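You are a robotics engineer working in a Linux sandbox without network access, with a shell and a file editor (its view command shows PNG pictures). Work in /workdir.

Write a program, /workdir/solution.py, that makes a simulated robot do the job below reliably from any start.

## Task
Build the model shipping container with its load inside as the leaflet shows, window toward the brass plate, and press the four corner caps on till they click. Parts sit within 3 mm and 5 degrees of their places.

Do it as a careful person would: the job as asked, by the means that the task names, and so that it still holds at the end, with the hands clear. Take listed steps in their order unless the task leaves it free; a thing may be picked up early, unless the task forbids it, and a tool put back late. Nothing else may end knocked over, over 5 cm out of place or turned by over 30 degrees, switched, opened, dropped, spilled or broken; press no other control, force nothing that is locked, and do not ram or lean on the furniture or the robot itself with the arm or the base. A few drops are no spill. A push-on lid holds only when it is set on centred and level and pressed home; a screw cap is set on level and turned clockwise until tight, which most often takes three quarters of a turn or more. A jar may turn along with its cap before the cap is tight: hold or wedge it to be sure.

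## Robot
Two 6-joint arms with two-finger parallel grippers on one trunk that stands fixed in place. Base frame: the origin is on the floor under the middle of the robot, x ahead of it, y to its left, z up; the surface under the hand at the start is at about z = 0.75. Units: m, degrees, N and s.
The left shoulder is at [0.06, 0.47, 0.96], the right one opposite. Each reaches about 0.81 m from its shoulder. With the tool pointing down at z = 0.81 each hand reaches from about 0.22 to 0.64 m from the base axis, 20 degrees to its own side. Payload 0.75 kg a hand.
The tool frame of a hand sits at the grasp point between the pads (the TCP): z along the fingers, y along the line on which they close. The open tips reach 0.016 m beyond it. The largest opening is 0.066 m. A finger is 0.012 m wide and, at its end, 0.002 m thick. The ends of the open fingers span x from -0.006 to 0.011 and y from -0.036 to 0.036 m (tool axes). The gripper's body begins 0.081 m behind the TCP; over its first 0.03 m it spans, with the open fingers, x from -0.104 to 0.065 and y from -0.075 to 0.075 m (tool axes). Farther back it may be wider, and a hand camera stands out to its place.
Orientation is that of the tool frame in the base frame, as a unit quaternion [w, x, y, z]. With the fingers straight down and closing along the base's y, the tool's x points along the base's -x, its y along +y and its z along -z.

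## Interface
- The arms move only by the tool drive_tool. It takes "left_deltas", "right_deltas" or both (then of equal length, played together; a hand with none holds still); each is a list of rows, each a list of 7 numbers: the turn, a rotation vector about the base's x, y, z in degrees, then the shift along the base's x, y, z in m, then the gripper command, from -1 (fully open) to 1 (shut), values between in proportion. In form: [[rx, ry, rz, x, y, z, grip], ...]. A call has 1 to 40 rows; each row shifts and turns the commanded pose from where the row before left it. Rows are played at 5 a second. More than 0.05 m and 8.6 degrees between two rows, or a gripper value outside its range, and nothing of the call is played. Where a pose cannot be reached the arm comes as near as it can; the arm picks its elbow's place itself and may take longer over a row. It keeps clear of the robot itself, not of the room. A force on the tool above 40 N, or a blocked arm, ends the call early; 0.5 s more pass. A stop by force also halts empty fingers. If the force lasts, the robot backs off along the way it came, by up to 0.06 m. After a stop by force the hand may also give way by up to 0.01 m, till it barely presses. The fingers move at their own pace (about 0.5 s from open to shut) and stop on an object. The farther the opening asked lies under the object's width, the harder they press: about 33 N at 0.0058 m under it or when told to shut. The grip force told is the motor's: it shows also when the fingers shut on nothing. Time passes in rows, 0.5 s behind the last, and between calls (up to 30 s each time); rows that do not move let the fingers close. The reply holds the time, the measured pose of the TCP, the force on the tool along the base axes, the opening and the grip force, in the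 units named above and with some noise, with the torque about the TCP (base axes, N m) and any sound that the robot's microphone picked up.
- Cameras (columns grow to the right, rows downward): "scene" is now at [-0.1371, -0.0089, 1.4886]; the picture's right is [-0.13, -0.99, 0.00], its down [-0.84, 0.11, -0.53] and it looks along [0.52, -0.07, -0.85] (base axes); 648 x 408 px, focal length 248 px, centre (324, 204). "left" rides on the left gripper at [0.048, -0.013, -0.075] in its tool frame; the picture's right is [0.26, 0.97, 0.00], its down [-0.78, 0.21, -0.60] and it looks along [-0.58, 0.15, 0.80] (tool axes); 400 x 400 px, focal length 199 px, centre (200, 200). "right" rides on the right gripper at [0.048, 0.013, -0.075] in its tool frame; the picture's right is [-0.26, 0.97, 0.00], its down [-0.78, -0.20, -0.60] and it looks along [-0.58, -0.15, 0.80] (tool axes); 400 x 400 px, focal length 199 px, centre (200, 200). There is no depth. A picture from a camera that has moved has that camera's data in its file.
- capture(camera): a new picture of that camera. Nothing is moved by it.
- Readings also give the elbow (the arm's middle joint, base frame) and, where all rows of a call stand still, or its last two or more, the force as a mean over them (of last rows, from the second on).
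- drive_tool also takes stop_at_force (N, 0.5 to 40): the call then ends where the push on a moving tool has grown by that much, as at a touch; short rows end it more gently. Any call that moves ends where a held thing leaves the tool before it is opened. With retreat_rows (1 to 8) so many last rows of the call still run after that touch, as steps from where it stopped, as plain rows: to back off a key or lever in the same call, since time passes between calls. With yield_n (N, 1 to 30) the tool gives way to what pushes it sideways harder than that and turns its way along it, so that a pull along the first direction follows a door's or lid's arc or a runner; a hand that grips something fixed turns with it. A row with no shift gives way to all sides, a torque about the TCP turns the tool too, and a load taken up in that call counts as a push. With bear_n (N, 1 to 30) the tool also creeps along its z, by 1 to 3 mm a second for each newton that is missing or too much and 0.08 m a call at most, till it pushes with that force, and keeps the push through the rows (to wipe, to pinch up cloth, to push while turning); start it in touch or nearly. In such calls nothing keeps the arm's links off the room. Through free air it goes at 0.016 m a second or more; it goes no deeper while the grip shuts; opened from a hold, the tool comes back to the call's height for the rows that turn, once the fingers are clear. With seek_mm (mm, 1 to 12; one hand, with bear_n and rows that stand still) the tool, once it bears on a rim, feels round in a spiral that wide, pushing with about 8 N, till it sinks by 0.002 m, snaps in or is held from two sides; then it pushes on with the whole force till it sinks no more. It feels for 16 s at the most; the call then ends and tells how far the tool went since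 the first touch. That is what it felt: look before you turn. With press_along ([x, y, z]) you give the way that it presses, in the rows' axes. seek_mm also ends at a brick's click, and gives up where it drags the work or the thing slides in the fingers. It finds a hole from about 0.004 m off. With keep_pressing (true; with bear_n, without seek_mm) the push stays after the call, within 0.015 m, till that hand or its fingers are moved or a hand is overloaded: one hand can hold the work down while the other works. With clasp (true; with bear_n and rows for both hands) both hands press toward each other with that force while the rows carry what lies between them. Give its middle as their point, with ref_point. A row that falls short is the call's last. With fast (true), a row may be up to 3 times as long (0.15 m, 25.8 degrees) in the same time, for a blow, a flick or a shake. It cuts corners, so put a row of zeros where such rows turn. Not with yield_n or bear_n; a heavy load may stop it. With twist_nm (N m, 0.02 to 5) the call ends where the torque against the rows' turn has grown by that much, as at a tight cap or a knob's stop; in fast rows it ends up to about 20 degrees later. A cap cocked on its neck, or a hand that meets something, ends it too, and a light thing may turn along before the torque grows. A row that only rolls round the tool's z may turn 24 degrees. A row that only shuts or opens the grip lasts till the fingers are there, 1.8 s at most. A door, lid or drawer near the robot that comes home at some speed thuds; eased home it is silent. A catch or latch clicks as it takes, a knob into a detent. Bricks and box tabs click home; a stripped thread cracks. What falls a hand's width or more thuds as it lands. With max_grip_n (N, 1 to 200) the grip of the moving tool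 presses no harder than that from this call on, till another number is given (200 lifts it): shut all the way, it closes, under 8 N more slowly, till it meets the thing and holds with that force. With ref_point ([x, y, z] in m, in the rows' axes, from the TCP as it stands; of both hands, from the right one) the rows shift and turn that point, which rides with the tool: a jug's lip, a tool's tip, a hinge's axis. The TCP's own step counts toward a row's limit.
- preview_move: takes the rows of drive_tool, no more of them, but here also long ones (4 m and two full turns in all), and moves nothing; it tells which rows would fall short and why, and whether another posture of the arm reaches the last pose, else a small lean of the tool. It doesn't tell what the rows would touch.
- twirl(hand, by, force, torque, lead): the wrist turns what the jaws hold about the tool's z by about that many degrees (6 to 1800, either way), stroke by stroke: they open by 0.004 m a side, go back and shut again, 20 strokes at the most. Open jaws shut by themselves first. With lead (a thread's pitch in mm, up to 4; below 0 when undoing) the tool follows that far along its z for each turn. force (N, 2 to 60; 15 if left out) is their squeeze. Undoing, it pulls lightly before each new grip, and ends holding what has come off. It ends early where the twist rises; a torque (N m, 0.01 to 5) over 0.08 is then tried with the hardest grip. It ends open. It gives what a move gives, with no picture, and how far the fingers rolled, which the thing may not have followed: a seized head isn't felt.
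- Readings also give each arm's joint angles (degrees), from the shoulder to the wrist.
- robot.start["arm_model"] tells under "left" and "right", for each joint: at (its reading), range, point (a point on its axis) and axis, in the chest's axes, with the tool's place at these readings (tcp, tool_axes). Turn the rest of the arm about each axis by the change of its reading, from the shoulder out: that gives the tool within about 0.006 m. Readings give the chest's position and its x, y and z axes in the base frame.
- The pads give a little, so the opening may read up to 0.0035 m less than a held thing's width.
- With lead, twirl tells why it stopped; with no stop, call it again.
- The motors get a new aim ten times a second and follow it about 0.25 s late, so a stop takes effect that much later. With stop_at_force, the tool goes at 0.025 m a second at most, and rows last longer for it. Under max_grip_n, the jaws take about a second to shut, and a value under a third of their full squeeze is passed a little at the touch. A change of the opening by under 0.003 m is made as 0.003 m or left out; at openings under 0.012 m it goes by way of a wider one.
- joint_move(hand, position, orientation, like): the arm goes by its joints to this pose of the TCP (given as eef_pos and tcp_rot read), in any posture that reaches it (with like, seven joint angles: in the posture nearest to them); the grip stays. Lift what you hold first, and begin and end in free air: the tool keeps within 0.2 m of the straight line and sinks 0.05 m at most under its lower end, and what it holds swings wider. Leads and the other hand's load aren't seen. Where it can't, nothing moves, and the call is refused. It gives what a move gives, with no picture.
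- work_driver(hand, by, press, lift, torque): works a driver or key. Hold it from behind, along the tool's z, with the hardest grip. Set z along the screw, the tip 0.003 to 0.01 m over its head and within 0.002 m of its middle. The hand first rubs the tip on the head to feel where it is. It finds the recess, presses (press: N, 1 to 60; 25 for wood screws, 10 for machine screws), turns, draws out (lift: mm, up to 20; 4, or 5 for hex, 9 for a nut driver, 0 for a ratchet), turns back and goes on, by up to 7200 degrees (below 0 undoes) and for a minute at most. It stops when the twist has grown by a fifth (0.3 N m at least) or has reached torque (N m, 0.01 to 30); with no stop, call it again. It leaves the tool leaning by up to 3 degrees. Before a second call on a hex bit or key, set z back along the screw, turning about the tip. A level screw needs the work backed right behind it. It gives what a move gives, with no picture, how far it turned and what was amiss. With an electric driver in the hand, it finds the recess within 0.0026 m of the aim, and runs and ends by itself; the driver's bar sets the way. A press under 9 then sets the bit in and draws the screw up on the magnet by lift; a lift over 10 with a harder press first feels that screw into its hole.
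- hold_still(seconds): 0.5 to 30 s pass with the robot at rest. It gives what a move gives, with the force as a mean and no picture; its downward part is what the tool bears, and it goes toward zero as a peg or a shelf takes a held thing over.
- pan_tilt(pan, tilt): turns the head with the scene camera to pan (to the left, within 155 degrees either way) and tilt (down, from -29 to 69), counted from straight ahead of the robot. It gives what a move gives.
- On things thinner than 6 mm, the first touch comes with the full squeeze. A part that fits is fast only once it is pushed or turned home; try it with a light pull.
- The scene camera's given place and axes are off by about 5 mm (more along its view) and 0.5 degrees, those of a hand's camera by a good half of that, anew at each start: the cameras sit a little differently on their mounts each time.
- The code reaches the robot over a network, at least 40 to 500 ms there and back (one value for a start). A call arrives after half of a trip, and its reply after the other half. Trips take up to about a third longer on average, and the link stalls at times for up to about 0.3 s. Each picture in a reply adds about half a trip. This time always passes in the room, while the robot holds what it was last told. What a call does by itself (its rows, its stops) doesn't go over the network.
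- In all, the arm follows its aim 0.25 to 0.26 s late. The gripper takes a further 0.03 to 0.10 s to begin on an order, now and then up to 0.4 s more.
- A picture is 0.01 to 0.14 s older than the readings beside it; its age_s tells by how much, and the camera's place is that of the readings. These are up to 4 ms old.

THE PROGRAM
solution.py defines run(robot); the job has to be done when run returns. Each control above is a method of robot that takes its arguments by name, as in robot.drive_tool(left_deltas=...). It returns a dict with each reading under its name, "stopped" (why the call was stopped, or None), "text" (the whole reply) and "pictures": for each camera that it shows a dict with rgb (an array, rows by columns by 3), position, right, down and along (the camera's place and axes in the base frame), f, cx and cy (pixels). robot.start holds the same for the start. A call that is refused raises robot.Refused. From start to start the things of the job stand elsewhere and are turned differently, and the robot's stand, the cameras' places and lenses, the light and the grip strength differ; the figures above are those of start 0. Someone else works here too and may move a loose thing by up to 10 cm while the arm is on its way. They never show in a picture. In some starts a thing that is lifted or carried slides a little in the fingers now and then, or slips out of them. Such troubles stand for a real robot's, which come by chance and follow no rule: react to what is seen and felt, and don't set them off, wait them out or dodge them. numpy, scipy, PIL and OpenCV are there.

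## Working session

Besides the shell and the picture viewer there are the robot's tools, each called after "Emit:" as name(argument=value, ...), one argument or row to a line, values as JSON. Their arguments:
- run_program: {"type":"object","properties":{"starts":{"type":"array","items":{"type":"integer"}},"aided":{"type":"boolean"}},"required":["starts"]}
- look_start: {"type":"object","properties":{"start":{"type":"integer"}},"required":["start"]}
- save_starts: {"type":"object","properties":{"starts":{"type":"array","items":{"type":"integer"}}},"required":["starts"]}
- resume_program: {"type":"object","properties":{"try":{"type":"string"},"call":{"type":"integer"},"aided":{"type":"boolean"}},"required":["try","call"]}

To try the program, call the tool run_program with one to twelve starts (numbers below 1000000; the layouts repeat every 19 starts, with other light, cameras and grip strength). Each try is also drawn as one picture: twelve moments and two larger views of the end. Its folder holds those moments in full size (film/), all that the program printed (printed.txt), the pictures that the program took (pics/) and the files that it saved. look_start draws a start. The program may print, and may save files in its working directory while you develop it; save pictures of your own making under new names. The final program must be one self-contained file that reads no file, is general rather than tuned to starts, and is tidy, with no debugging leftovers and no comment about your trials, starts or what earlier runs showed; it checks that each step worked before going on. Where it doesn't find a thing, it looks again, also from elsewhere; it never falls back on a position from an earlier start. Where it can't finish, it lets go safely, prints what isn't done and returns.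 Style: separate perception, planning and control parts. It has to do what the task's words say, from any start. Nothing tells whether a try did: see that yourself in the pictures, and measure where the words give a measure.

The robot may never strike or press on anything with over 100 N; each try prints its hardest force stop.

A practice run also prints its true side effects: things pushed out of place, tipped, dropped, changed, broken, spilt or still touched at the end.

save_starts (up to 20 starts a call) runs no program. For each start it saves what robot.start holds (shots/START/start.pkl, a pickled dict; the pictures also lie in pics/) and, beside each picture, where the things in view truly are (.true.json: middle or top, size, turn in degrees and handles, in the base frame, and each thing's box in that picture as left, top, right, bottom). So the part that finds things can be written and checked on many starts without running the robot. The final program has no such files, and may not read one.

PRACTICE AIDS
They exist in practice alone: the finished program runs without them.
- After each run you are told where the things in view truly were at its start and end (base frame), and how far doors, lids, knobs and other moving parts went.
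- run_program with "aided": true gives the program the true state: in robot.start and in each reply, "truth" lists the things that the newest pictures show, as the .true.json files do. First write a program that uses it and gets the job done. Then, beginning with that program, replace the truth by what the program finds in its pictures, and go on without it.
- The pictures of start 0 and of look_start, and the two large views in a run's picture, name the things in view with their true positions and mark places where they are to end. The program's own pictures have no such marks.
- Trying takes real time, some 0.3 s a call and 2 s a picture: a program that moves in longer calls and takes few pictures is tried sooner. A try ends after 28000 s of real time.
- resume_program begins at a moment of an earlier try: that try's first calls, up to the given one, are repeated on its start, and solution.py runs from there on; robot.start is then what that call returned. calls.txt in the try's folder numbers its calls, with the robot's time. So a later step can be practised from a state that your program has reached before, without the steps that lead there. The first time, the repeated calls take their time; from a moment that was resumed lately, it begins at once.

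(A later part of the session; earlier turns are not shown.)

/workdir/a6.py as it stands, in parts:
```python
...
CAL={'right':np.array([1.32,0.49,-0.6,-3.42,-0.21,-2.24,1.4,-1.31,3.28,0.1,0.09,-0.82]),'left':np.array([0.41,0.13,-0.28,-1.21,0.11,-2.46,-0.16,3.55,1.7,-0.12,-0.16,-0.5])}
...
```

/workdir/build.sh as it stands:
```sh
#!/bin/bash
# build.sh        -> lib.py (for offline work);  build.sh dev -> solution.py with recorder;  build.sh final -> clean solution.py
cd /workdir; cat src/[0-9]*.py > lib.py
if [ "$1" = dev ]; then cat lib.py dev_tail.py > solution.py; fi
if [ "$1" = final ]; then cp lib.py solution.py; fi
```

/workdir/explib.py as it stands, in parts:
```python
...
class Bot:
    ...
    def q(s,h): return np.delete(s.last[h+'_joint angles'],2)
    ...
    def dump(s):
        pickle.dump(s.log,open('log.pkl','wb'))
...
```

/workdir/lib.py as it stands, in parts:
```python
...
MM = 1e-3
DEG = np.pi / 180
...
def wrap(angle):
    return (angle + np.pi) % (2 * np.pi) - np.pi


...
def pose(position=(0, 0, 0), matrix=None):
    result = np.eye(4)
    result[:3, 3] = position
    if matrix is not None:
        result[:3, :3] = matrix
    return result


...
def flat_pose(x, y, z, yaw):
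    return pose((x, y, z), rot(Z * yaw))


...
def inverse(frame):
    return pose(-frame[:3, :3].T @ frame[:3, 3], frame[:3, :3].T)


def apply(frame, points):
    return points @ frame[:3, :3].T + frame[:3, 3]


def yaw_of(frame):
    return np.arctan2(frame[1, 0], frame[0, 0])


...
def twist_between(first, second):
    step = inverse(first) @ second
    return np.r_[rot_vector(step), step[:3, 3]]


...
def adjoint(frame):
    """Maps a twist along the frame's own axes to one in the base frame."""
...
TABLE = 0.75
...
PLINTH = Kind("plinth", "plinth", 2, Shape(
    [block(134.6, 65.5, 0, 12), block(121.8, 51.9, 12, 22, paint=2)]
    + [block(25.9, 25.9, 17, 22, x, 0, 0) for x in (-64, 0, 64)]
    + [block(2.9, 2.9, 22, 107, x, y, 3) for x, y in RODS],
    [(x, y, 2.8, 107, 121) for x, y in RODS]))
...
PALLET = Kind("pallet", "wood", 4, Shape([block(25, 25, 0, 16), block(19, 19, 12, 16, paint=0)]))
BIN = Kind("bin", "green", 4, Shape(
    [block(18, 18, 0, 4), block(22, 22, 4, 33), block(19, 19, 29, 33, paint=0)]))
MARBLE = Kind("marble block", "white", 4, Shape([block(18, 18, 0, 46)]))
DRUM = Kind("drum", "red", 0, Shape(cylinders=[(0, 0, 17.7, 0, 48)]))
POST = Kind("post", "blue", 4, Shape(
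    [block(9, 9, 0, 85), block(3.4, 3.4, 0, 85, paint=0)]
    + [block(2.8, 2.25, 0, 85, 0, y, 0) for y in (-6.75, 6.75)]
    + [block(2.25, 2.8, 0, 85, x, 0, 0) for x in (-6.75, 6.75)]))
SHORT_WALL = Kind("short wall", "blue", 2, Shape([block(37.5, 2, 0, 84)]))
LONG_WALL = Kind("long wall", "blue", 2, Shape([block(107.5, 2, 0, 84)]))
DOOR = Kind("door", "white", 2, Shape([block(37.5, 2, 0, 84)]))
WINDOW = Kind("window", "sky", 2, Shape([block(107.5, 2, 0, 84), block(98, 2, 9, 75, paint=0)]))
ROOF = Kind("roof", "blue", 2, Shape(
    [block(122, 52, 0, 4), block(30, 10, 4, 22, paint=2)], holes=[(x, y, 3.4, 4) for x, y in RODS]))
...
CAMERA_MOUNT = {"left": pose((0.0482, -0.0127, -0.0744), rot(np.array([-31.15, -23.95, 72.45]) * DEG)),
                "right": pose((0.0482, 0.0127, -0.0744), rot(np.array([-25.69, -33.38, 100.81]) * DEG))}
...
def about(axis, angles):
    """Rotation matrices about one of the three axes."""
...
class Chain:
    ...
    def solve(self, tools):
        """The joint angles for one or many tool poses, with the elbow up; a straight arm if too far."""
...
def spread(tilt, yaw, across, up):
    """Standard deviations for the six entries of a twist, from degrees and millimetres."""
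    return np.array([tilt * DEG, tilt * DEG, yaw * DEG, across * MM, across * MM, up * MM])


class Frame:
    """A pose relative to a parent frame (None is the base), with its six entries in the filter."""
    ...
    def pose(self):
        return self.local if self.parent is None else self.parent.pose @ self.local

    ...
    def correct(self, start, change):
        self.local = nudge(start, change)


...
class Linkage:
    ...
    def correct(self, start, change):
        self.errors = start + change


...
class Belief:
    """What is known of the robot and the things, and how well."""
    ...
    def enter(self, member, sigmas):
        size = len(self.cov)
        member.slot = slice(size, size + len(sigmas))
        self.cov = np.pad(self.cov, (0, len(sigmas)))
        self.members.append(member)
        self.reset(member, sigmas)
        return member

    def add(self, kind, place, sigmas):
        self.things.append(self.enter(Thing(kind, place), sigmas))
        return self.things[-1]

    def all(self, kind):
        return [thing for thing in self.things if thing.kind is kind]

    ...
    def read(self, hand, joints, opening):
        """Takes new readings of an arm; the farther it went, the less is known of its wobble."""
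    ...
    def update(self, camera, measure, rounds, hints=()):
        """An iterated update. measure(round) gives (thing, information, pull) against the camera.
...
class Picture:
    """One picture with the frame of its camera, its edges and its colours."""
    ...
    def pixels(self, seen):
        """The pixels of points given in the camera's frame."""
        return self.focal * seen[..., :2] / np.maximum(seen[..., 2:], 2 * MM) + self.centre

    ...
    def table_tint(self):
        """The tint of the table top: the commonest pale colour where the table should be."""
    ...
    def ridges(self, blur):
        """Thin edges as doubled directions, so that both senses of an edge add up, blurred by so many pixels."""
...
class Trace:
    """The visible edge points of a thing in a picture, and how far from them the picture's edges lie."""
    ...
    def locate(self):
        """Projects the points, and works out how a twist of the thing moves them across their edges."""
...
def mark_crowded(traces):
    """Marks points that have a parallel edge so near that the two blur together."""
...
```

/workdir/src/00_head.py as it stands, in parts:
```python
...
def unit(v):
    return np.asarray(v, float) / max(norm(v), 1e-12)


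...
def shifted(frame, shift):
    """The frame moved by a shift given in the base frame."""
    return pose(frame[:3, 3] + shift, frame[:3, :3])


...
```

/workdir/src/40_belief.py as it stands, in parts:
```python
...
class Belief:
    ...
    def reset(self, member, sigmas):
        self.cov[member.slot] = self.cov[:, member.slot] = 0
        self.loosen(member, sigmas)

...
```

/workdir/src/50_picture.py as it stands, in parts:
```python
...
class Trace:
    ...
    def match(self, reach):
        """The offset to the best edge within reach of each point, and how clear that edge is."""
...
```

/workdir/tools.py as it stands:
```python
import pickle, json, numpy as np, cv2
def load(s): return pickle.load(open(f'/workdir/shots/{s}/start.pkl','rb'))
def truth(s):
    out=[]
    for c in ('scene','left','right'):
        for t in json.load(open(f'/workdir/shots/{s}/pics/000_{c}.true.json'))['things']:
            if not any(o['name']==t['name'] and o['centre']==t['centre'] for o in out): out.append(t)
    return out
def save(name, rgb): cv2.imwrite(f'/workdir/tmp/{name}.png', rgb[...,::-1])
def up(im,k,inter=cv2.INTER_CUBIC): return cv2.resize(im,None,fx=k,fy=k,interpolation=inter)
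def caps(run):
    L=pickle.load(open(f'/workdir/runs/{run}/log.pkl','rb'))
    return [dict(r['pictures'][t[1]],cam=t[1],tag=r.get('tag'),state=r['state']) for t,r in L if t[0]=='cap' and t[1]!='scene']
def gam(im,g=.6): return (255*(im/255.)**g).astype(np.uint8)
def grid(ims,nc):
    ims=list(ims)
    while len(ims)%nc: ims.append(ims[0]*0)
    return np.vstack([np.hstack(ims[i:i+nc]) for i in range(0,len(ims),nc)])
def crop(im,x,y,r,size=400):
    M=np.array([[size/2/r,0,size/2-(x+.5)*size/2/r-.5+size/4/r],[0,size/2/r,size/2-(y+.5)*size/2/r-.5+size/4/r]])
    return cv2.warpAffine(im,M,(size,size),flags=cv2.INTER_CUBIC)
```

```bash
cd /workdir && cat > src/55_search.py <<'E'


# ======================================================================================
# Perception: searching pictures for the pose of a thing
# ======================================================================================

RANDOM = np.random.default_rng(1)


def judge(picture, kind, poses, blur, count):
    """For each pose, sums of evidence and of weight: edges, colour inside, colour just outside."""
    marks, outline_only = kind.sketches[count]
    points, tangents, first, second = np.float32(marks).transpose(1, 0, 2)
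    views = np.float32(inverse(picture.pose) @ poses)
    turns, shifts = views[:, :3, :3].transpose(1, 0, 2).reshape(-1, 3), views[:, :3, 3].T[..., None]
    eyes = -np.einsum("nij,ni->nj", views[:, :3, :3], views[:, :3, 3])
    width, height = picture.size

    def land(local):
        x, y, z = (turns @ np.float32(local).T).reshape(3, len(poses), -1) + shifts
        near = 1 / np.maximum(z, 0.01)
        x, y = x * near, y * near
        column = (x * picture.focal + float(picture.centre[0] + 0.5)).clip(0, width - 1).astype(np.int32)
        row = (y * picture.focal + float(picture.centre[1] + 0.5)).clip(0, height - 1).astype(np.int32)
        index = row * int(width) + column
        return x, y, near, index, picture.free.take(index) * (z > 0.02)

    fronts = [eyes @ normals.T > (points * normals).sum(1) for normals in (first, second)]
    outline = fronts[0] ^ fronts[1]
    x, y, near, index, free = land(points)
    dx, dy, dz = (turns @ tangents.T).reshape(3, len(poses), -1)
    dx, dy = dx - x * dz, dy - y * dz
    length = np.sqrt(dx * dx + dy * dy) + 1e-6
    weight = (outline | (fronts[0] & ~outline_only)) * free * near
    field = picture.ridges(blur).reshape(-1, 2).take(index, 0)
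    sums = [(weight * (field[..., 0] * (dx * dx - dy * dy) + 2 * field[..., 1] * dx * dy) / length).sum(1) / count,
            (weight * length).sum(1) / count]
    colour = picture.colour(kind.colour)
    for local, chosen in ((kind.filling, 1), (points[::2] + 3 * MM * (first + second)[::2], outline[:, ::2])):
        _, _, near, index, free = land(local)
        weight = chosen * free * near / len(local)
        sums += [(weight * colour.take(index)).sum(1), weight.sum(1)]
    return np.array(sums)


def merit(pictures, kind, poses, blur, count=60):
    """How well each pose of a thing explains the pictures."""
    parts = [sum(judge(picture, kind, poses[first:first + 2000], blur, count) for picture in pictures)
             for first in range(0, len(poses), 2000)]
    sums = np.hstack(parts)
    edges, inside, outside = sums[::2] / (sums[1::2] + [[0.4], [0.6], [0.2]])
    return edges + 0.5 * inside - (0 if kind is PALLET else 0.35) * outside


def scatter(poses, root, count):
    """So many poses drawn around the given ones, by twists of covariance root @ root.T."""
    twists = RANDOM.standard_normal((count, 6)) @ root.T
    steps = np.tile(np.eye(4), (count, 1, 1))
    steps[:, :3, :3], steps[:, :3, 3] = Rotation.from_rotvec(twists[:, :3]).as_matrix(), twists[:, 3:]
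    return poses[np.arange(count) % len(poses)] @ steps


def anneal(pictures, kind, start, root, blur, count):
    """The best pose near the start and its merit. The blur (pixels) and the steps shrink together."""
    best, scale = start[None], 1.0
    for level in [level for level in (6, 4, 2.5, 1.6) if level <= blur] + [1.6, 1, 1, 1]:
        poses = np.vstack([best, scatter(best, root * scale, count * (3 if scale == 1 else 1))])
        merits = merit(pictures, kind, poses, level, 60 if level > 2 else 200)
        best, scale = poses[np.argsort(-merits)[:max(3, int(count * scale / 12))]], scale * 0.55
    return best[0], merits.max()


def root_of(cov):
    values, vectors = np.linalg.eigh(cov)
    return vectors * np.sqrt(values.clip(0))


def about_middle(kind, sigmas):
    """A root of the covariance for turns about a thing's middle rather than its origin."""
    return adjoint(pose(kind.shape.middle)) @ np.diag(sigmas)
E
cat > src/60_sight.py <<'E'


class Sight:
    """Brings pictures into the belief."""

    GOOD = 0.45

    def __init__(self, belief):
        self.belief, self.whites = belief, {}
        self.belief.hands

    def picture(self, data, hand=None):
        if hand:
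            camera = hand.camera
        else:
            camera = self.belief.enter(Frame(None, camera_pose(data)), spread(0.6, 0.6, 5, 8))
        picture = Picture(data, camera, hand)
        tints = self.whites.setdefault(hand, [])
        if len(tints) < 5 and picture.table_tint() is not None:
            tints.append(picture.table_tint())
        picture.white = np.median(tints, 0) if tints else np.array([-0.05, -0.15, -0.5])
        return picture

    def traces(self, picture, things):
        picture.pose = picture.camera.pose
        seen = apply(inverse(picture.pose), np.array([thing.middle for thing in things]).reshape(-1, 3))
        near = [thing for thing, (x, y, z) in zip(things, seen)
                if max(abs(x), abs(y)) < z * picture.size[0] / 2 / picture.focal + 1.5 * thing.shape.radius
                and (z < 0.5 or not picture.hand)]
        traces = [Trace(picture, thing, self.belief.things) for thing in near]
        traces = [trace for trace in traces if len(trace.points) >= 6]
        if traces:
            mark_crowded(traces)
        return traces

    def blur_of(self, trace):
        """By how many pixels the trace may be off."""
        doubt = self.belief.doubt(trace.thing, trace.picture.camera)
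        return np.sqrt(np.percentile(((trace.rows @ doubt) * trace.rows).sum(1), 85))

    def absorb(self, picture, things, hints=()):
        """Updates the belief by those of the things that fit the picture. Gives the traces of all."""
        belief, traces = self.belief, []
        saved = belief.cov.copy(), [member.state() for member in belief.members]

        def measure(step):
            picture.pose = picture.camera.pose
            if step == 0:
                traces[:] = self.traces(picture, things)
            return [trace.measure((3.0, 2.5, 2.0, 1.5, 1.5)[step]) for trace in traces]

        belief.update(picture.camera, measure, 5, hints)
        picture.pose = picture.camera.pose
        poor = [trace for trace in traces if trace.fit < self.GOOD]
        if poor or not traces:
            belief.cov = saved[0]
            for member, state in zip(belief.members, saved[1]):
                member.correct(state, np.zeros(member.slot.stop - member.slot.start))
            rest = [trace.thing for trace in traces if trace not in poor]
            return poor + (self.absorb(picture, rest, [hint for hint in hints if hint[0] in rest]) if rest else [])
        return traces

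    def seek(self, trace):
        """Searches as far around a thing as it is in doubt, then absorbs it."""
        thing, picture, blur = trace.thing, trace.picture, self.blur_of(trace)
        root = root_of(self.belief.doubt(thing, picture.camera))
        place, _ = anneal([picture], thing.kind, thing.pose, 1.2 * root, blur / 1.5, 150 if blur < 6 else 500)
        return self.absorb(picture, [thing], [(thing, twist_between(thing.pose, place))])

    def observe(self, picture, things=None):
        """Absorbs a picture. Gives the trace of each thing that should show in it."""
        hand, done = picture.hand, {}
        if hand:
            now = hand.parent.joints, hand.opening
            self.belief.read(hand, picture.joints, picture.opening)
        left = list(self.belief.things if things is None else things)
        while left:
            traces = self.traces(picture, left)
            sure = [trace.thing for trace in traces if self.blur_of(trace) < 1.5]
            if not traces:
                break
            largest = max(traces, key=lambda trace: len(trace.points) * trace.thing.shape.radius)
            taken = sure if largest.thing in sure else [largest.thing]
            done.update({trace.thing: trace for trace in
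                         (self.absorb(picture, sure) if largest.thing in sure else self.seek(largest))})
            left = [trace.thing for trace in traces if trace.thing not in taken]
        picture.pose = picture.camera.pose
        if hand:
            self.belief.read(hand, *now)
        return done


def camera_pose(data):
    axes = np.array([data["right"], data["down"], data["along"]], float).T
    return pose(data["position"], Rotation.from_matrix(axes).as_matrix())
E
sed -i '/^        self.belief.hands$/d' src/60_sight.py
./build.sh
cat > off.py <<'E'
import os; os.environ['OMP_NUM_THREADS']='1'
from lib import *; from tools import *; import time
np.set_printoptions(suppress=True,linewidth=220,precision=2)
def mk(S,c,h):
    if h=='scene': return S.picture(c)
    H=S.belief.hands[h]; T=camera_pose(c)@inverse(CAMERA_MOUNT[h])
    S.belief.read(H,H.parent.chain.solve(T),c['state'][h+'_gripper_width'] if 'state' in c else .066)
    return S.picture(c,H)
def draw(pic,traces,k=2,g=.7):
    im=up(gam(pic.rgb,g),k)
    for cs in pic.fingers:
        o=cv2.convexHull(np.int32(((pic.pixels(cs)+.5)*k).clip(-9000,9000))); cv2.polylines(im,[o],True,(0,255,255),1)
    for t in traces:
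        t.locate()
        ok=np.abs(t.offsets)<.8 if hasattr(t,'offsets') and len(t.offsets)==len(t.points) else np.ones(len(t.points),bool)
        for (x,y),o in zip((t.pixels+.5)*k-.5,ok): cv2.circle(im,(int(x*16+.5),int(y*16+.5)),14,(255,0,255) if o and t.fit>.45 else (255,0,0) if t.fit>.45 else (255,255,0),-1,cv2.LINE_AA,4)
    return im
def scene_of(run):
    L=pickle.load(open(f'/workdir/runs/{run}/log.pkl','rb'))
    return [r['pictures']['scene'] for t,r in L if t[0]=='cap' and t[1]=='scene'][0]
NAMES={'model plinth':PLINTH,'model pallet':PALLET,'model fruit bin':BIN,'model marble block':MARBLE,'model drum':DRUM,'corner post':POST,'long ribbed wall':LONG_WALL,'short ribbed wall':SHORT_WALL,'door panel':DOOR,'window panel':WINDOW,'container roof':ROOF}
def tpose(t):
    k=NAMES[t['name']]; return flat_pose(*t['centre'][:2],t['foot_top_z'][0],t['yaw']*DEG)
E
cat > b1.py <<'E'
from off import *
import sys
for s in map(int,sys.argv[1:]):
    B=Belief(); S=Sight(B); run=f'009_start{s}'; t0=time.time()
    sc=mk(S,scene_of(run),'scene')
    g=np.mgrid[.33:.66:.008,-.3:.25:.008,0:180:6].reshape(3,-1).T
    P=np.tile(np.eye(4),(len(g),1,1)); P[:,:3,:3]=about(2,g[:,2]*DEG); P[:,:2,3]=g[:,:2]; P[:,2,3]=TABLE
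    m=merit([sc],PLINTH,P,2.5); p,mm=anneal([sc],PLINTH,P[m.argmax()],np.diag(spread(0,3,5,0)),2.5,100)
    T=[t for t in truth(s) if 'plinth' in t['name']][0]
    print(s,'scene',sc.white,round(m.max(),2),round(mm,2),(p[:2,3]-T['centre'][:2])*1000,round(wrap(2*(yaw_of(p)-T['yaw']*DEG))/2/DEG,1),round(time.time()-t0,2))
    pl=B.add(PLINTH,p,spread(.03,2,8,.3)); ims=[]
    for c in caps(run):
        pic=mk(S,c,c['cam']); tr=S.traces(pic,[pl]); b=S.blur_of(tr[0]) if tr else 0
        r=S.observe(pic); ims.append(draw(pic,r.values(),1))
        print('%d/%.1f/%.2f'%(len(r[pl].points),b,r[pl].fit) if r else '-',end=' ')
    print(); print('   ',(pl.pose[:2,3]-T['centre'][:2])*1000,round(wrap(2*(yaw_of(pl.pose)-T['yaw']*DEG))/2/DEG,1),round(time.time()-t0,2),[H.parent.errors[:6]/DEG for H in B.hands.values()])
    save('a',grid(ims,5))
E
python b1.py 0 1 2 3 4 5 6 7 8 10 11 9
```

```text
0 scene [-0.05 -0.18 -0.49] 0.52 0.38 [ 3.34 -5.04] 0.2 0.36
- 624/15.3/0.93 579/2.9/0.79 279/1.5/0.64 523/0.7/0.87 223/1.0/0.85 22/1.1/0.27 153/1.0/0.78 111/0.8/0.93 375/0.6/0.72 153/14.9/0.69 541/1.8/0.63 1159/4.5/0.41 429/1.8/0.52 400/1.1/0.41 670/3.5/0.26 360/1.9/0.43 438/1.0/0.39 151/2.2/0.48 534/1.0/0.43 
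    [-4.96 -7.41] 0.1 1.55 [array([ 0.38, -0.14, -0.05,  0.24, -0.06,  0.34]), array([-1.48,  0.98,  0.71,  0.86, -1.79, -2.51])]
1 scene [ 0.03 -0.25 -0.6 ] 0.55 0.43 [-2.01  5.65] 0.3 0.34
- 775/15.6/0.68 681/3.1/0.95 345/2.5/0.58 743/0.7/0.62 295/0.8/0.60 - 184/0.9/0.32 154/0.9/0.58 345/0.6/0.33 63/18.4/0.48 643/5.0/0.84 890/3.3/0.63 934/1.0/0.56 450/0.8/0.72 998/0.8/0.33 186/1.1/0.31 321/1.0/0.26 416/1.0/0.27 502/0.8/0.35 
    [4.97 6.68] -0.4 1.46 [array([-0.94, -1.04,  0.57, -1.73,  0.09, -5.23]), array([ 1.4 , -1.  ,  0.26, -2.15, -1.01,  4.01])]
2 scene [-0.01 -0.23 -0.51] 0.54 0.43 [12.57 -3.97] -0.4 0.35
64/19.9/0.32 921/15.1/0.87 556/3.6/0.94 605/1.8/0.92 501/0.6/0.93 651/0.9/0.91 92/1.1/0.44 178/0.8/0.62 280/0.7/0.89 389/0.5/0.87 20/18.6/0.78 766/12.0/0.79 709/2.8/0.87 438/1.1/0.31 597/0.7/0.66 485/0.9/0.94 - 162/0.8/0.44 232/0.9/0.80 409/0.6/0.47 
    [-1.34  5.45] 0.4 1.56 [array([-1.24, -0.4 , -0.12,  1.65,  2.5 ,  1.22]), array([ 0.56,  0.32, -0.82, -0.47, -0.96,  0.87])]
3 scene [-0.03 -0.21 -0.42] 0.52 0.43 [-0.92 -8.31] -0.5 0.32
- 385/15.6/0.74 577/2.9/0.91 264/1.9/0.77 831/0.7/0.80 134/0.6/0.87 - - 128/0.9/0.65 - 415/14.4/0.94 448/1.7/0.91 802/3.1/0.95 839/0.8/0.85 555/0.6/0.83 780/1.1/0.94 403/0.7/0.99 420/0.5/0.76 857/0.6/0.88 674/0.4/0.91 
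    [1.29 3.91] 0.3 1.31 [array([ 0.76, -0.04, -0.13, -2.78,  0.14, -0.67]), array([ 0.24, -0.01,  0.19,  0.12, -1.1 ,  0.69])]
4 scene [-0.   -0.21 -0.55] 0.55 0.42 [-3.49  1.86] 0.3 0.29
- 512/15.2/0.91 726/3.1/0.90 333/1.7/0.96 577/0.6/0.92 151/0.9/0.90 - 93/0.9/0.85 199/0.7/0.89 - 118/14.3/0.44 545/14.0/0.92 1082/4.7/0.95 505/1.1/0.92 580/0.7/0.92 633/0.9/0.92 381/0.9/0.84 311/0.6/0.77 276/0.6/0.91 539/0.5/0.81 
    [-3.02 -0.39] 0.2 1.29 [array([-1.  ,  0.05, -0.08,  2.58,  1.62,  1.69]), array([ 0.37,  0.43,  0.14, -1.26,  0.41,  0.01])]
5 scene [-0.14 -0.13 -0.49] 0.47 0.42 [3.41 0.23] -0.3 0.3
- 289/15.9/0.77 535/2.8/0.87 232/2.2/0.81 662/0.7/0.79 189/0.7/0.83 - - 102/0.8/0.67 - 616/18.8/0.97 362/2.1/0.86 939/4.6/0.97 980/0.8/0.98 547/0.7/0.99 809/0.9/0.97 930/0.8/0.97 420/0.5/0.94 690/0.5/0.87 579/0.4/0.95 
    [1.27 9.1 ] 1.5 1.24 [array([-0.96,  0.05,  0.02, -0.47,  2.39, -1.44]), array([ 0.06, -0.16, -0.1 ,  3.05, -1.84,  0.94])]
6 scene [ 0.01 -0.25 -0.64] 0.56 0.4 [0.69 8.42] 0.2 0.3
- 457/15.9/0.71 601/2.8/0.94 332/2.3/0.95 716/0.6/0.89 248/0.6/0.81 - 34/0.8/0.63 178/0.8/0.66 - 315/17.6/0.66 577/2.5/0.58 862/3.9/0.89 807/0.8/0.33 772/0.9/0.59 1169/1.0/0.27 715/1.3/0.41 312/0.7/0.45 472/0.9/0.63 482/0.6/0.67 
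    [-14.69 -14.86] -2.7 1.25 [array([-0.2 ,  0.8 , -1.59,  2.48,  2.23, -2.78]), array([-1.1 , -1.77,  2.68, -0.82,  1.21,  1.25])]
7 scene [-0.01 -0.21 -0.63] 0.49 0.4 [-8.71 -6.9 ] -0.2 0.27
50/19.1/0.43 921/15.9/0.91 591/3.5/0.90 473/2.0/0.87 590/0.6/0.93 539/0.8/0.91 - 132/0.7/0.39 257/0.7/0.51 390/0.5/0.46 108/18.8/0.50 923/3.5/0.79 505/2.6/0.70 516/1.1/0.36 526/0.7/0.78 666/1.1/0.48 59/1.2/0.26 108/0.7/0.50 306/0.7/0.24 389/0.5/0.37 
    [-13.9   -8.38] -1.4 1.28 [array([ 0.56,  0.29, -0.56,  2.17,  1.75, -0.99]), array([-1.26,  1.12, -2.14,  3.57,  3.94,  1.13])]
8 scene [-0.02 -0.22 -0.73] 0.56 0.43 [3.26 4.73] -0.7 0.25
- 561/15.5/0.84 702/3.1/0.96 357/2.2/0.98 726/0.7/0.95 333/0.7/0.94 - 8/0.8/1.00 217/0.8/0.86 344/0.6/0.88 28/19.7/0.40 587/14.6/0.94 851/3.6/0.95 564/1.0/0.91 444/0.8/0.91 674/0.8/0.85 248/0.9/0.89 329/0.7/0.82 328/0.6/0.95 425/0.5/0.90 
    [ 0.95 -0.57] -0.2 1.21 [array([ 0.57,  0.66, -0.35, -1.95,  0.2 ,  5.77]), array([ 0.36,  0.25, -0.18, -1.2 , -0.09, -3.38])]
10 scene [-0.02 -0.18 -0.47] 0.55 0.42 [-5.44  5.33] 0.3 0.28
183/14.9/0.71 511/4.3/0.87 1157/4.3/0.93 591/0.9/0.92 527/0.6/0.88 402/0.9/0.94 396/0.8/0.81 327/0.6/0.73 283/0.6/0.87 434/0.5/0.77 - 607/14.5/0.96 725/3.0/0.95 395/1.0/0.92 658/0.5/0.93 226/0.7/0.96 - 28/0.7/0.87 229/0.7/0.93 335/0.5/0.78 
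    [ 0.83 -0.95] -0.0 1.28 [array([ 0.08,  0.35, -0.26, -0.11, -0.14, -2.5 ]), array([ 0.72,  0.04, -0.13, -2.37, -0.02,  1.1 ])]
11 scene [-0.01 -0.22 -0.82] 0.5 0.39 [15.65 -5.91] 0.7 0.34
- 635/15.4/0.93 584/3.2/0.92 351/1.6/0.97 505/0.6/0.96 295/0.9/0.82 21/1.0/0.82 180/0.8/0.73 175/0.8/0.84 - 166/14.9/0.19 599/14.2/0.84 886/4.3/0.96 494/1.1/0.85 546/0.8/0.85 482/0.8/0.94 263/0.9/0.86 225/0.6/0.85 374/0.6/0.81 435/0.5/0.82 
    [ 1.54 -3.94] -0.1 1.49 [array([ 0.17, -0.16, -0.32,  0.43, -0.84, -0.95]), array([-0.12,  0.02,  0.39, -0.89, -0.41,  2.86])]
9 scene [-0.03 -0.21 -0.45] 0.56 0.44 [15.1   1.35] -0.5 0.32
- 382/15.2/0.88 680/2.8/0.97 172/1.8/0.91 804/0.6/0.90 104/0.6/0.95 - - 129/0.9/0.84 - 362/14.4/0.93 369/1.7/0.92 680/3.1/0.99 866/0.8/0.92 242/0.7/0.90 730/1.0/0.95 621/0.7/0.96 585/0.5/0.79 539/0.6/0.82 661/0.4/0.88 
    [-0.38  3.  ] 0.2 1.32 [array([-0.52,  0.16,  0.  ,  0.08,  1.26,  1.38]), array([ 0.54,  0.35,  0.29, -0.8 , -1.08, -3.58])]
```

```bash
cd /workdir && python b1.py 6 >/dev/null
```

```text
(no output)
```

View /workdir/tmp/a.png

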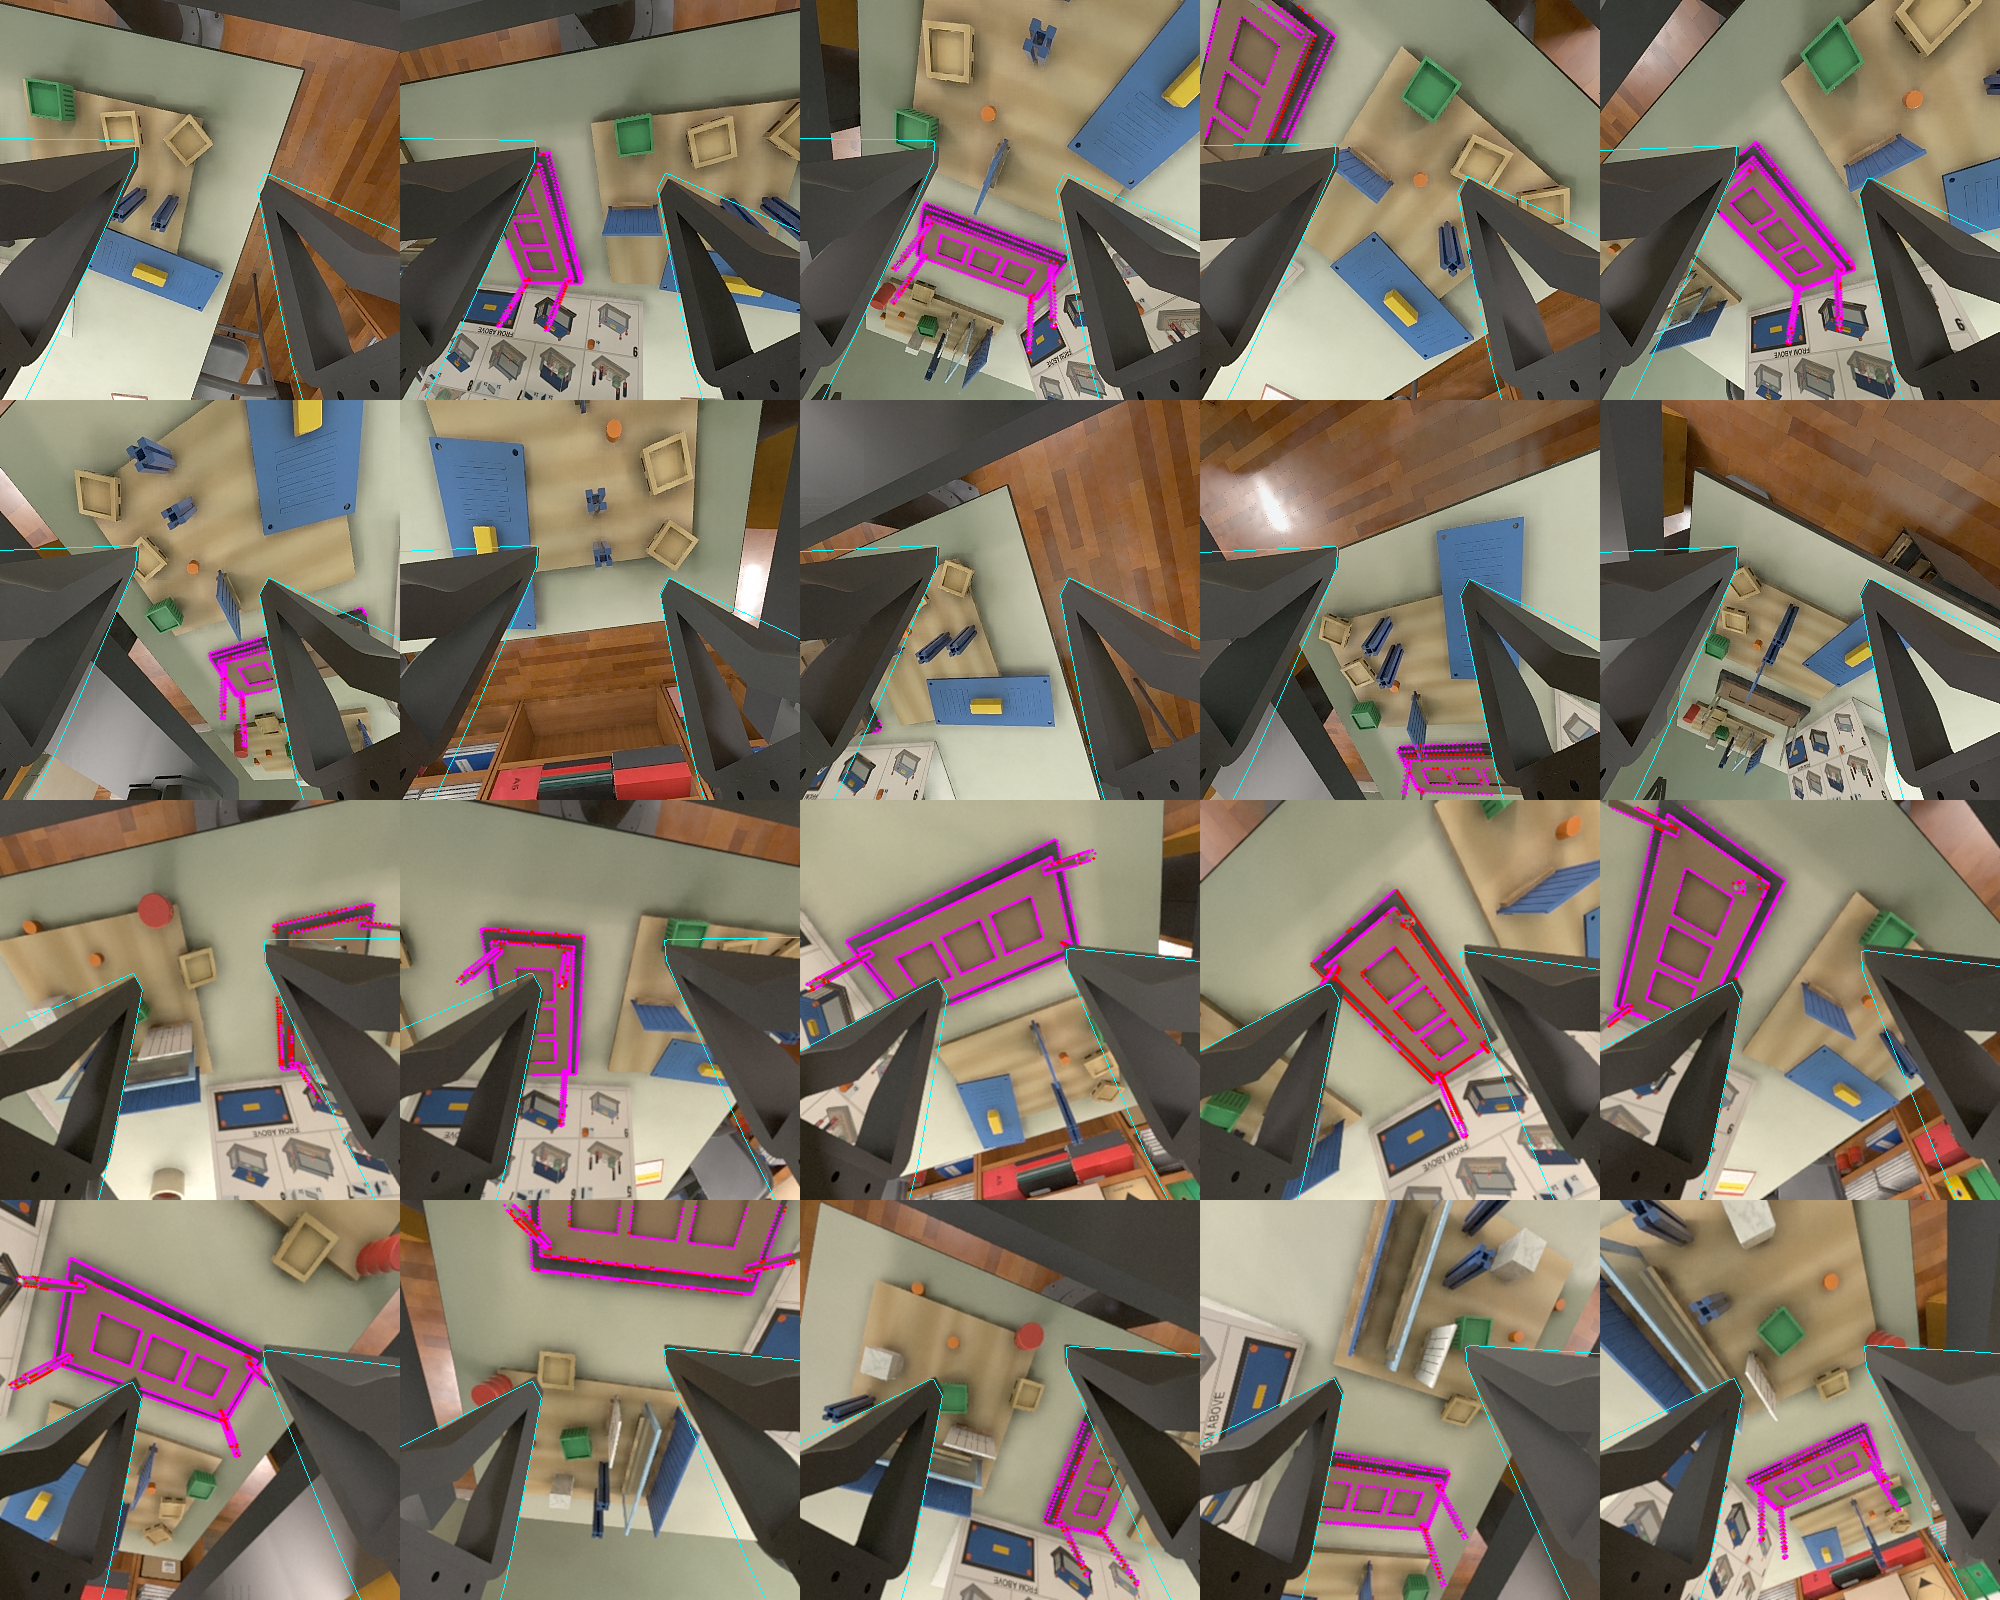

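```bash
cd /workdir && cat > b2.py <<'E'
from off import *
import sys, collections
C=caps('005_start13'); B=Belief(); S=Sight(B)
T=truth(13)
pl=B.add(PLINTH,tpose([t for t in T if 'plinth' in t['name']][0]),spread(.03,.4,.4,.1))
from a6 import CAL
for h,H in B.hands.items():
    H.parent.errors[:6]=CAL[h][:6]*DEG; H.camera.local=shifted(H.camera.local,CAL[h][6:9]*MM)
    B.reset(H.parent,np.r_[[.5*DEG]*6,[.8*MM]*3]); B.reset(H.camera,spread(.4,.4,1,1))
pics=[mk(S,c,c['cam']) for c in C]
for i in list(range(24))+list(range(56,80)): S.observe(pics[i])
for h,H in B.hands.items(): print(h,H.parent.errors[:6]/DEG,H.parent.errors[6:]/MM,twist_between(CAMERA_MOUNT[h],H.camera.local)/spread(1,1,1,1))
for t in T:
    if 'plinth' in t['name'] or t['tilt'] not in(0,): continue
    B.add(NAMES[t['name']],tpose(t),spread(.1,1,1,.1))
B.add(ROOF,flat_pose(.611,.233,.762,-1*DEG),spread(.05,1,2,.1))
B.add(BOARD,flat_pose(.483,-.35,.75,0),spread(.02,1,3,.1)); B.add(BOARD,flat_pose(.483,.231,.75,-3*DEG),spread(.02,1,3,.1))
for x,y in ((.3735,-.3695),(.3695,-.4245),(.4305,.2745)): B.add(CAP,flat_pose(x,y,.762,0),spread(.1,1,2,.1))
for i in range(100): S.observe(pics[i],B.things[1:])
acc=collections.defaultdict(lambda:[np.zeros((2,2)),np.zeros(2),0]); ims={}
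for i,pic in enumerate(pics):
    r=S.observe(pic); ims[i]=draw(pic,r.values(),2)
    for th,t in r.items():
        if t.pixel>(1.4 if th.kind in (BOARD,LONG_WALL) else 1.0)*MM: continue
        t.locate(); off,cl=t.match(2.5)
        for p,tg,row,o,c,cr in zip(t.points,t.tangents,t.rows,off,cl,t.crowded):
            if cr: continue
            a=np.abs(tg).argmax(); q=np.abs(p)/MM
            if th.kind in (DRUM,CAP):
                u=unit(p*[1,1,0]); key=(th.kind.name,'side') if a==2 else (th.kind.name,'ring',round(q[2],1)); j=np.array([row[3:]@u,row[5]])
            elif abs(tg[a])<.999 or (th.kind is PLINTH and p[2]>.1071): continue
            elif a==2:
                j=row[3:5]*np.sign(p[:2]); k=(round(q[0],1),round(q[1],1))
                if th.kind.folds==4 and k[0]<k[1]: k=k[::-1]; j=j[::-1]
                key=(th.kind.name,'vert',*k)
            else:
                b=1-a; j=np.array([row[3+b]*np.sign(p[b]),row[5]]); key=(th.kind.name,'xy'[b] if th.kind.folds!=4 else 'h',round(q[b],1),round(q[2],1))
            w=c/(1+(o/1.2)**2); A=acc[key]; A[0]+=w*np.outer(j,j)*MM*MM; A[1]+=w*j*o*MM; A[2]+=w
for k in sorted(acc):
    A,b,n=acc[k]
    if n>25: print(*k,' n',int(n),np.linalg.solve(A+3*np.eye(2),b),(np.sqrt(np.diag(np.linalg.inv(A+3*np.eye(2))))*1.5))
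for th in B.things: print(th.kind.name,th.pose[:3,3]*1000,round(yaw_of(th.pose)/DEG,1),end='; ')
pickle.dump(ims,open('tmp/ims.pkl','wb'))
E
time python b2.py
```

```text
left [ 0.36  0.14 -0.28 -1.21  0.19 -2.26] [-1.1  -1.09 -0.07] [-0.21  0.13 -0.06  3.47 -0.05  0.97]
right [ 1.19  0.32 -0.55 -3.4  -0.18 -2.63] [-1.52  0.98 -1.07] [ 0.12  0.08 -0.38 -0.82 -2.38  1.61]
bin h 19.0 33.0  n 480 [-0.17 -0.06] [0.05 0.14]
bin h 22.0 4.0  n 198 [-0.24  0.47] [0.12 0.31]
bin h 22.0 33.0  n 477 [-0.16 -0.16] [0.05 0.13]
bin vert 22.0 22.0  n 194 [-0.2  -0.23] [0.09 0.12]
board vert 150.0 130.0  n 47 [-0.03  0.07] [0.29 0.28]
board x 150.0 0.0  n 254 [0.09 0.22] [0.12 0.43]
board x 150.0 12.0  n 1859 [ 0.   -0.01] [0.04 0.08]
board y 130.0 0.0  n 321 [-0.03 -0.01] [0.12 0.34]
board y 130.0 12.0  n 4052 [ 0.05 -0.1 ] [0.03 0.07]
cap ring 0.0  n 123 [-0.13 -0.41] [0.14 0.4 ]
cap ring 13.0  n 247 [-0.18  0.42] [0.06 0.17]
cap side  n 102 [-0.15  0.  ] [0.09 0.87]
door vert 37.5 2.0  n 433 [-0.07 -0.16] [0.07 0.07]
door y 2.0 84.0  n 313 [-0.14 -0.35] [0.05 0.14]
long wall vert 107.5 2.0  n 269 [-0.02 -0.63] [0.11 0.17]
long wall y 2.0 84.0  n 640 [-0.13 -0.02] [0.05 0.06]
marble block h 18.0 46.0  n 387 [-0.23 -0.34] [0.05 0.12]
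marble block vert 18.0 18.0  n 254 [-0.33 -0.14] [0.09 0.1 ]
pallet h 19.0 16.0  n 338 [-0.17 -0.02] [0.05 0.14]
pallet h 25.0 0.0  n 63 [0.   0.23] [0.2  0.67]
pallet h 25.0 16.0  n 419 [-0.11 -0.06] [0.05 0.13]
pallet vert 25.0 25.0  n 51 [-0.08 -0.17] [0.15 0.16]
plinth vert 110.1 40.1  n 1162 [0.05 0.07] [0.06 0.06]
plinth vert 110.1 45.9  n 1119 [ 0.05 -0.05] [0.07 0.05]
plinth vert 115.9 40.1  n 675 [-0.05  0.02] [0.07 0.07]
plinth vert 115.9 45.9  n 496 [0.02 0.03] [0.06 0.07]
plinth vert 121.8 51.9  n 85 [-0.05 -0.05] [0.2 0.2]
plinth vert 134.6 65.5  n 81 [-0.   -0.22] [0.24 0.21]
plinth x 25.9 22.0  n 1031 [-0.08 -0.07] [0.06 0.11]
plinth x 38.1 22.0  n 1003 [ 0.08 -0.06] [0.05 0.12]
plinth x 89.9 22.0  n 850 [-0.08 -0.1 ] [0.06 0.13]
plinth x 110.1 22.0  n 70 [0.01 0.51] [0.33 0.49]
plinth x 110.1 107.0  n 39 [ 0.15 -0.3 ] [0.31 0.37]
plinth x 110.2 107.0  n 35 [ 0.21 -0.42] [0.38 0.43]
plinth x 121.8 12.0  n 110 [0.02 1.13] [0.17 0.49]
plinth x 121.8 22.0  n 826 [ 0.09 -0.02] [0.06 0.13]
plinth x 134.6 0.0  n 88 [0.2  0.38] [0.25 0.64]
plinth x 134.6 12.0  n 893 [0.06 0.08] [0.06 0.14]
plinth y 25.9 22.0  n 2899 [-0.15 -0.07] [0.03 0.08]
plinth y 40.1 22.0  n 55 [0.02 0.37] [0.34 0.6 ]
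plinth y 40.1 107.0  n 38 [0.02 0.01] [0.3  0.44]
plinth y 51.9 12.0  n 490 [0.04 1.73] [0.1  0.25]
plinth y 51.9 22.0  n 3178 [0.09 0.02] [0.03 0.07]
plinth y 65.5 0.0  n 558 [-0.08 -0.14] [0.13 0.27]
plinth y 65.5 12.0  n 3405 [ 0.03 -0.02] [0.03 0.08]
post h 2.8 0.0  n 29 [-0.1  -0.19] [0.29 0.71]
post h 2.8 85.0  n 136 [-0.24 -0.1 ] [0.08 0.17]
post h 3.4 85.0  n 52 [0.02 0.07] [0.12 0.27]
post h 9.0 0.0  n 182 [-0.06  0.16] [0.16 0.41]
post h 9.0 85.0  n 251 [-0.12 -0.25] [0.06 0.13]
post vert 9.0 2.8  n 1485 [-0.06 -0.21] [0.04 0.03]
post vert 9.0 9.0  n 1015 [-0.11 -0.21] [0.05 0.05]
roof vert 30.0 10.0  n 36 [-0.86 -0.  ] [0.57 0.23]
roof x 30.0 22.0  n 52 [-0.04 -0.02] [0.2  0.35]
roof x 122.0 4.0  n 181 [ 0.15 -0.08] [0.11 0.26]
roof y 10.0 4.0  n 37 [-0.1   0.29] [0.23 0.8 ]
roof y 10.0 22.0  n 123 [ 0.05 -0.22] [0.13 0.54]
roof y 52.0 0.0  n 68 [ 0.06 -0.  ] [0.15 0.87]
roof y 52.0 4.0  n 569 [ 0.06 -0.07] [0.09 0.32]
short wall vert 37.5 2.0  n 116 [-0.19 -0.18] [0.16 0.11]
short wall y 2.0 84.0  n 130 [-0.23 -0.48] [0.09 0.22]
window vert 98.0 2.0  n 207 [ 0.43 -0.26] [0.14 0.1 ]
window vert 107.5 2.0  n 348 [-0.03  0.13] [0.1  0.12]
window y 2.0 9.0  n 818 [-0.08 -0.05] [0.05 0.15]
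window y 2.0 75.0  n 109 [-1.01  0.09] [0.22 0.44]
window y 2.0 84.0  n 1104 [ 0.02 -0.01] [0.03 0.06]
plinth [492.27 -58.02 750.78] -93.0; pallet [ 337.11 -313.51  761.68] -70.1; bin [ 438.42 -346.57  761.71] -89.9; marble block [ 430.49 -433.84  761.57] 83.7; post [465.33 343.97 762.06] -92.5; post [ 508.48 -450.63  761.8 ] -90.0; post [462.6  290.86 762.15] -92.4; post [ 508.47 -380.49  761.79] -90.0; long wall [ 608.95 -350.37  753.79] -89.6; short wall [458.3  156.46 754.04] -90.8; door [ 508.99 -275.41  754.  ] -89.8; window [ 558.68 -350.21  753.99] -90.0; roof [611.25 233.14 762.53] -0.9; board [ 478.09 -350.36  749.82] 0.0; board [479.81 234.71 749.8 ] -2.8; cap [ 373.19 -370.7   762.2 ] -0.0; cap [ 368.21 -426.73  762.08] -0.0; cap [431.15 276.45 762.18] -0.0; 
real	0m18.157s
user	0m17.110s
sys	0m1.136s
```

```bash
cd /workdir && python - <<'E'
from tools import *
ims=pickle.load(open('tmp/ims.pkl','rb'))
save('a',grid([ims[i][:500,100:700] for i in (24,29,32,33,37,40,49,53,92)],3))
E
```

```text
(no output)
```

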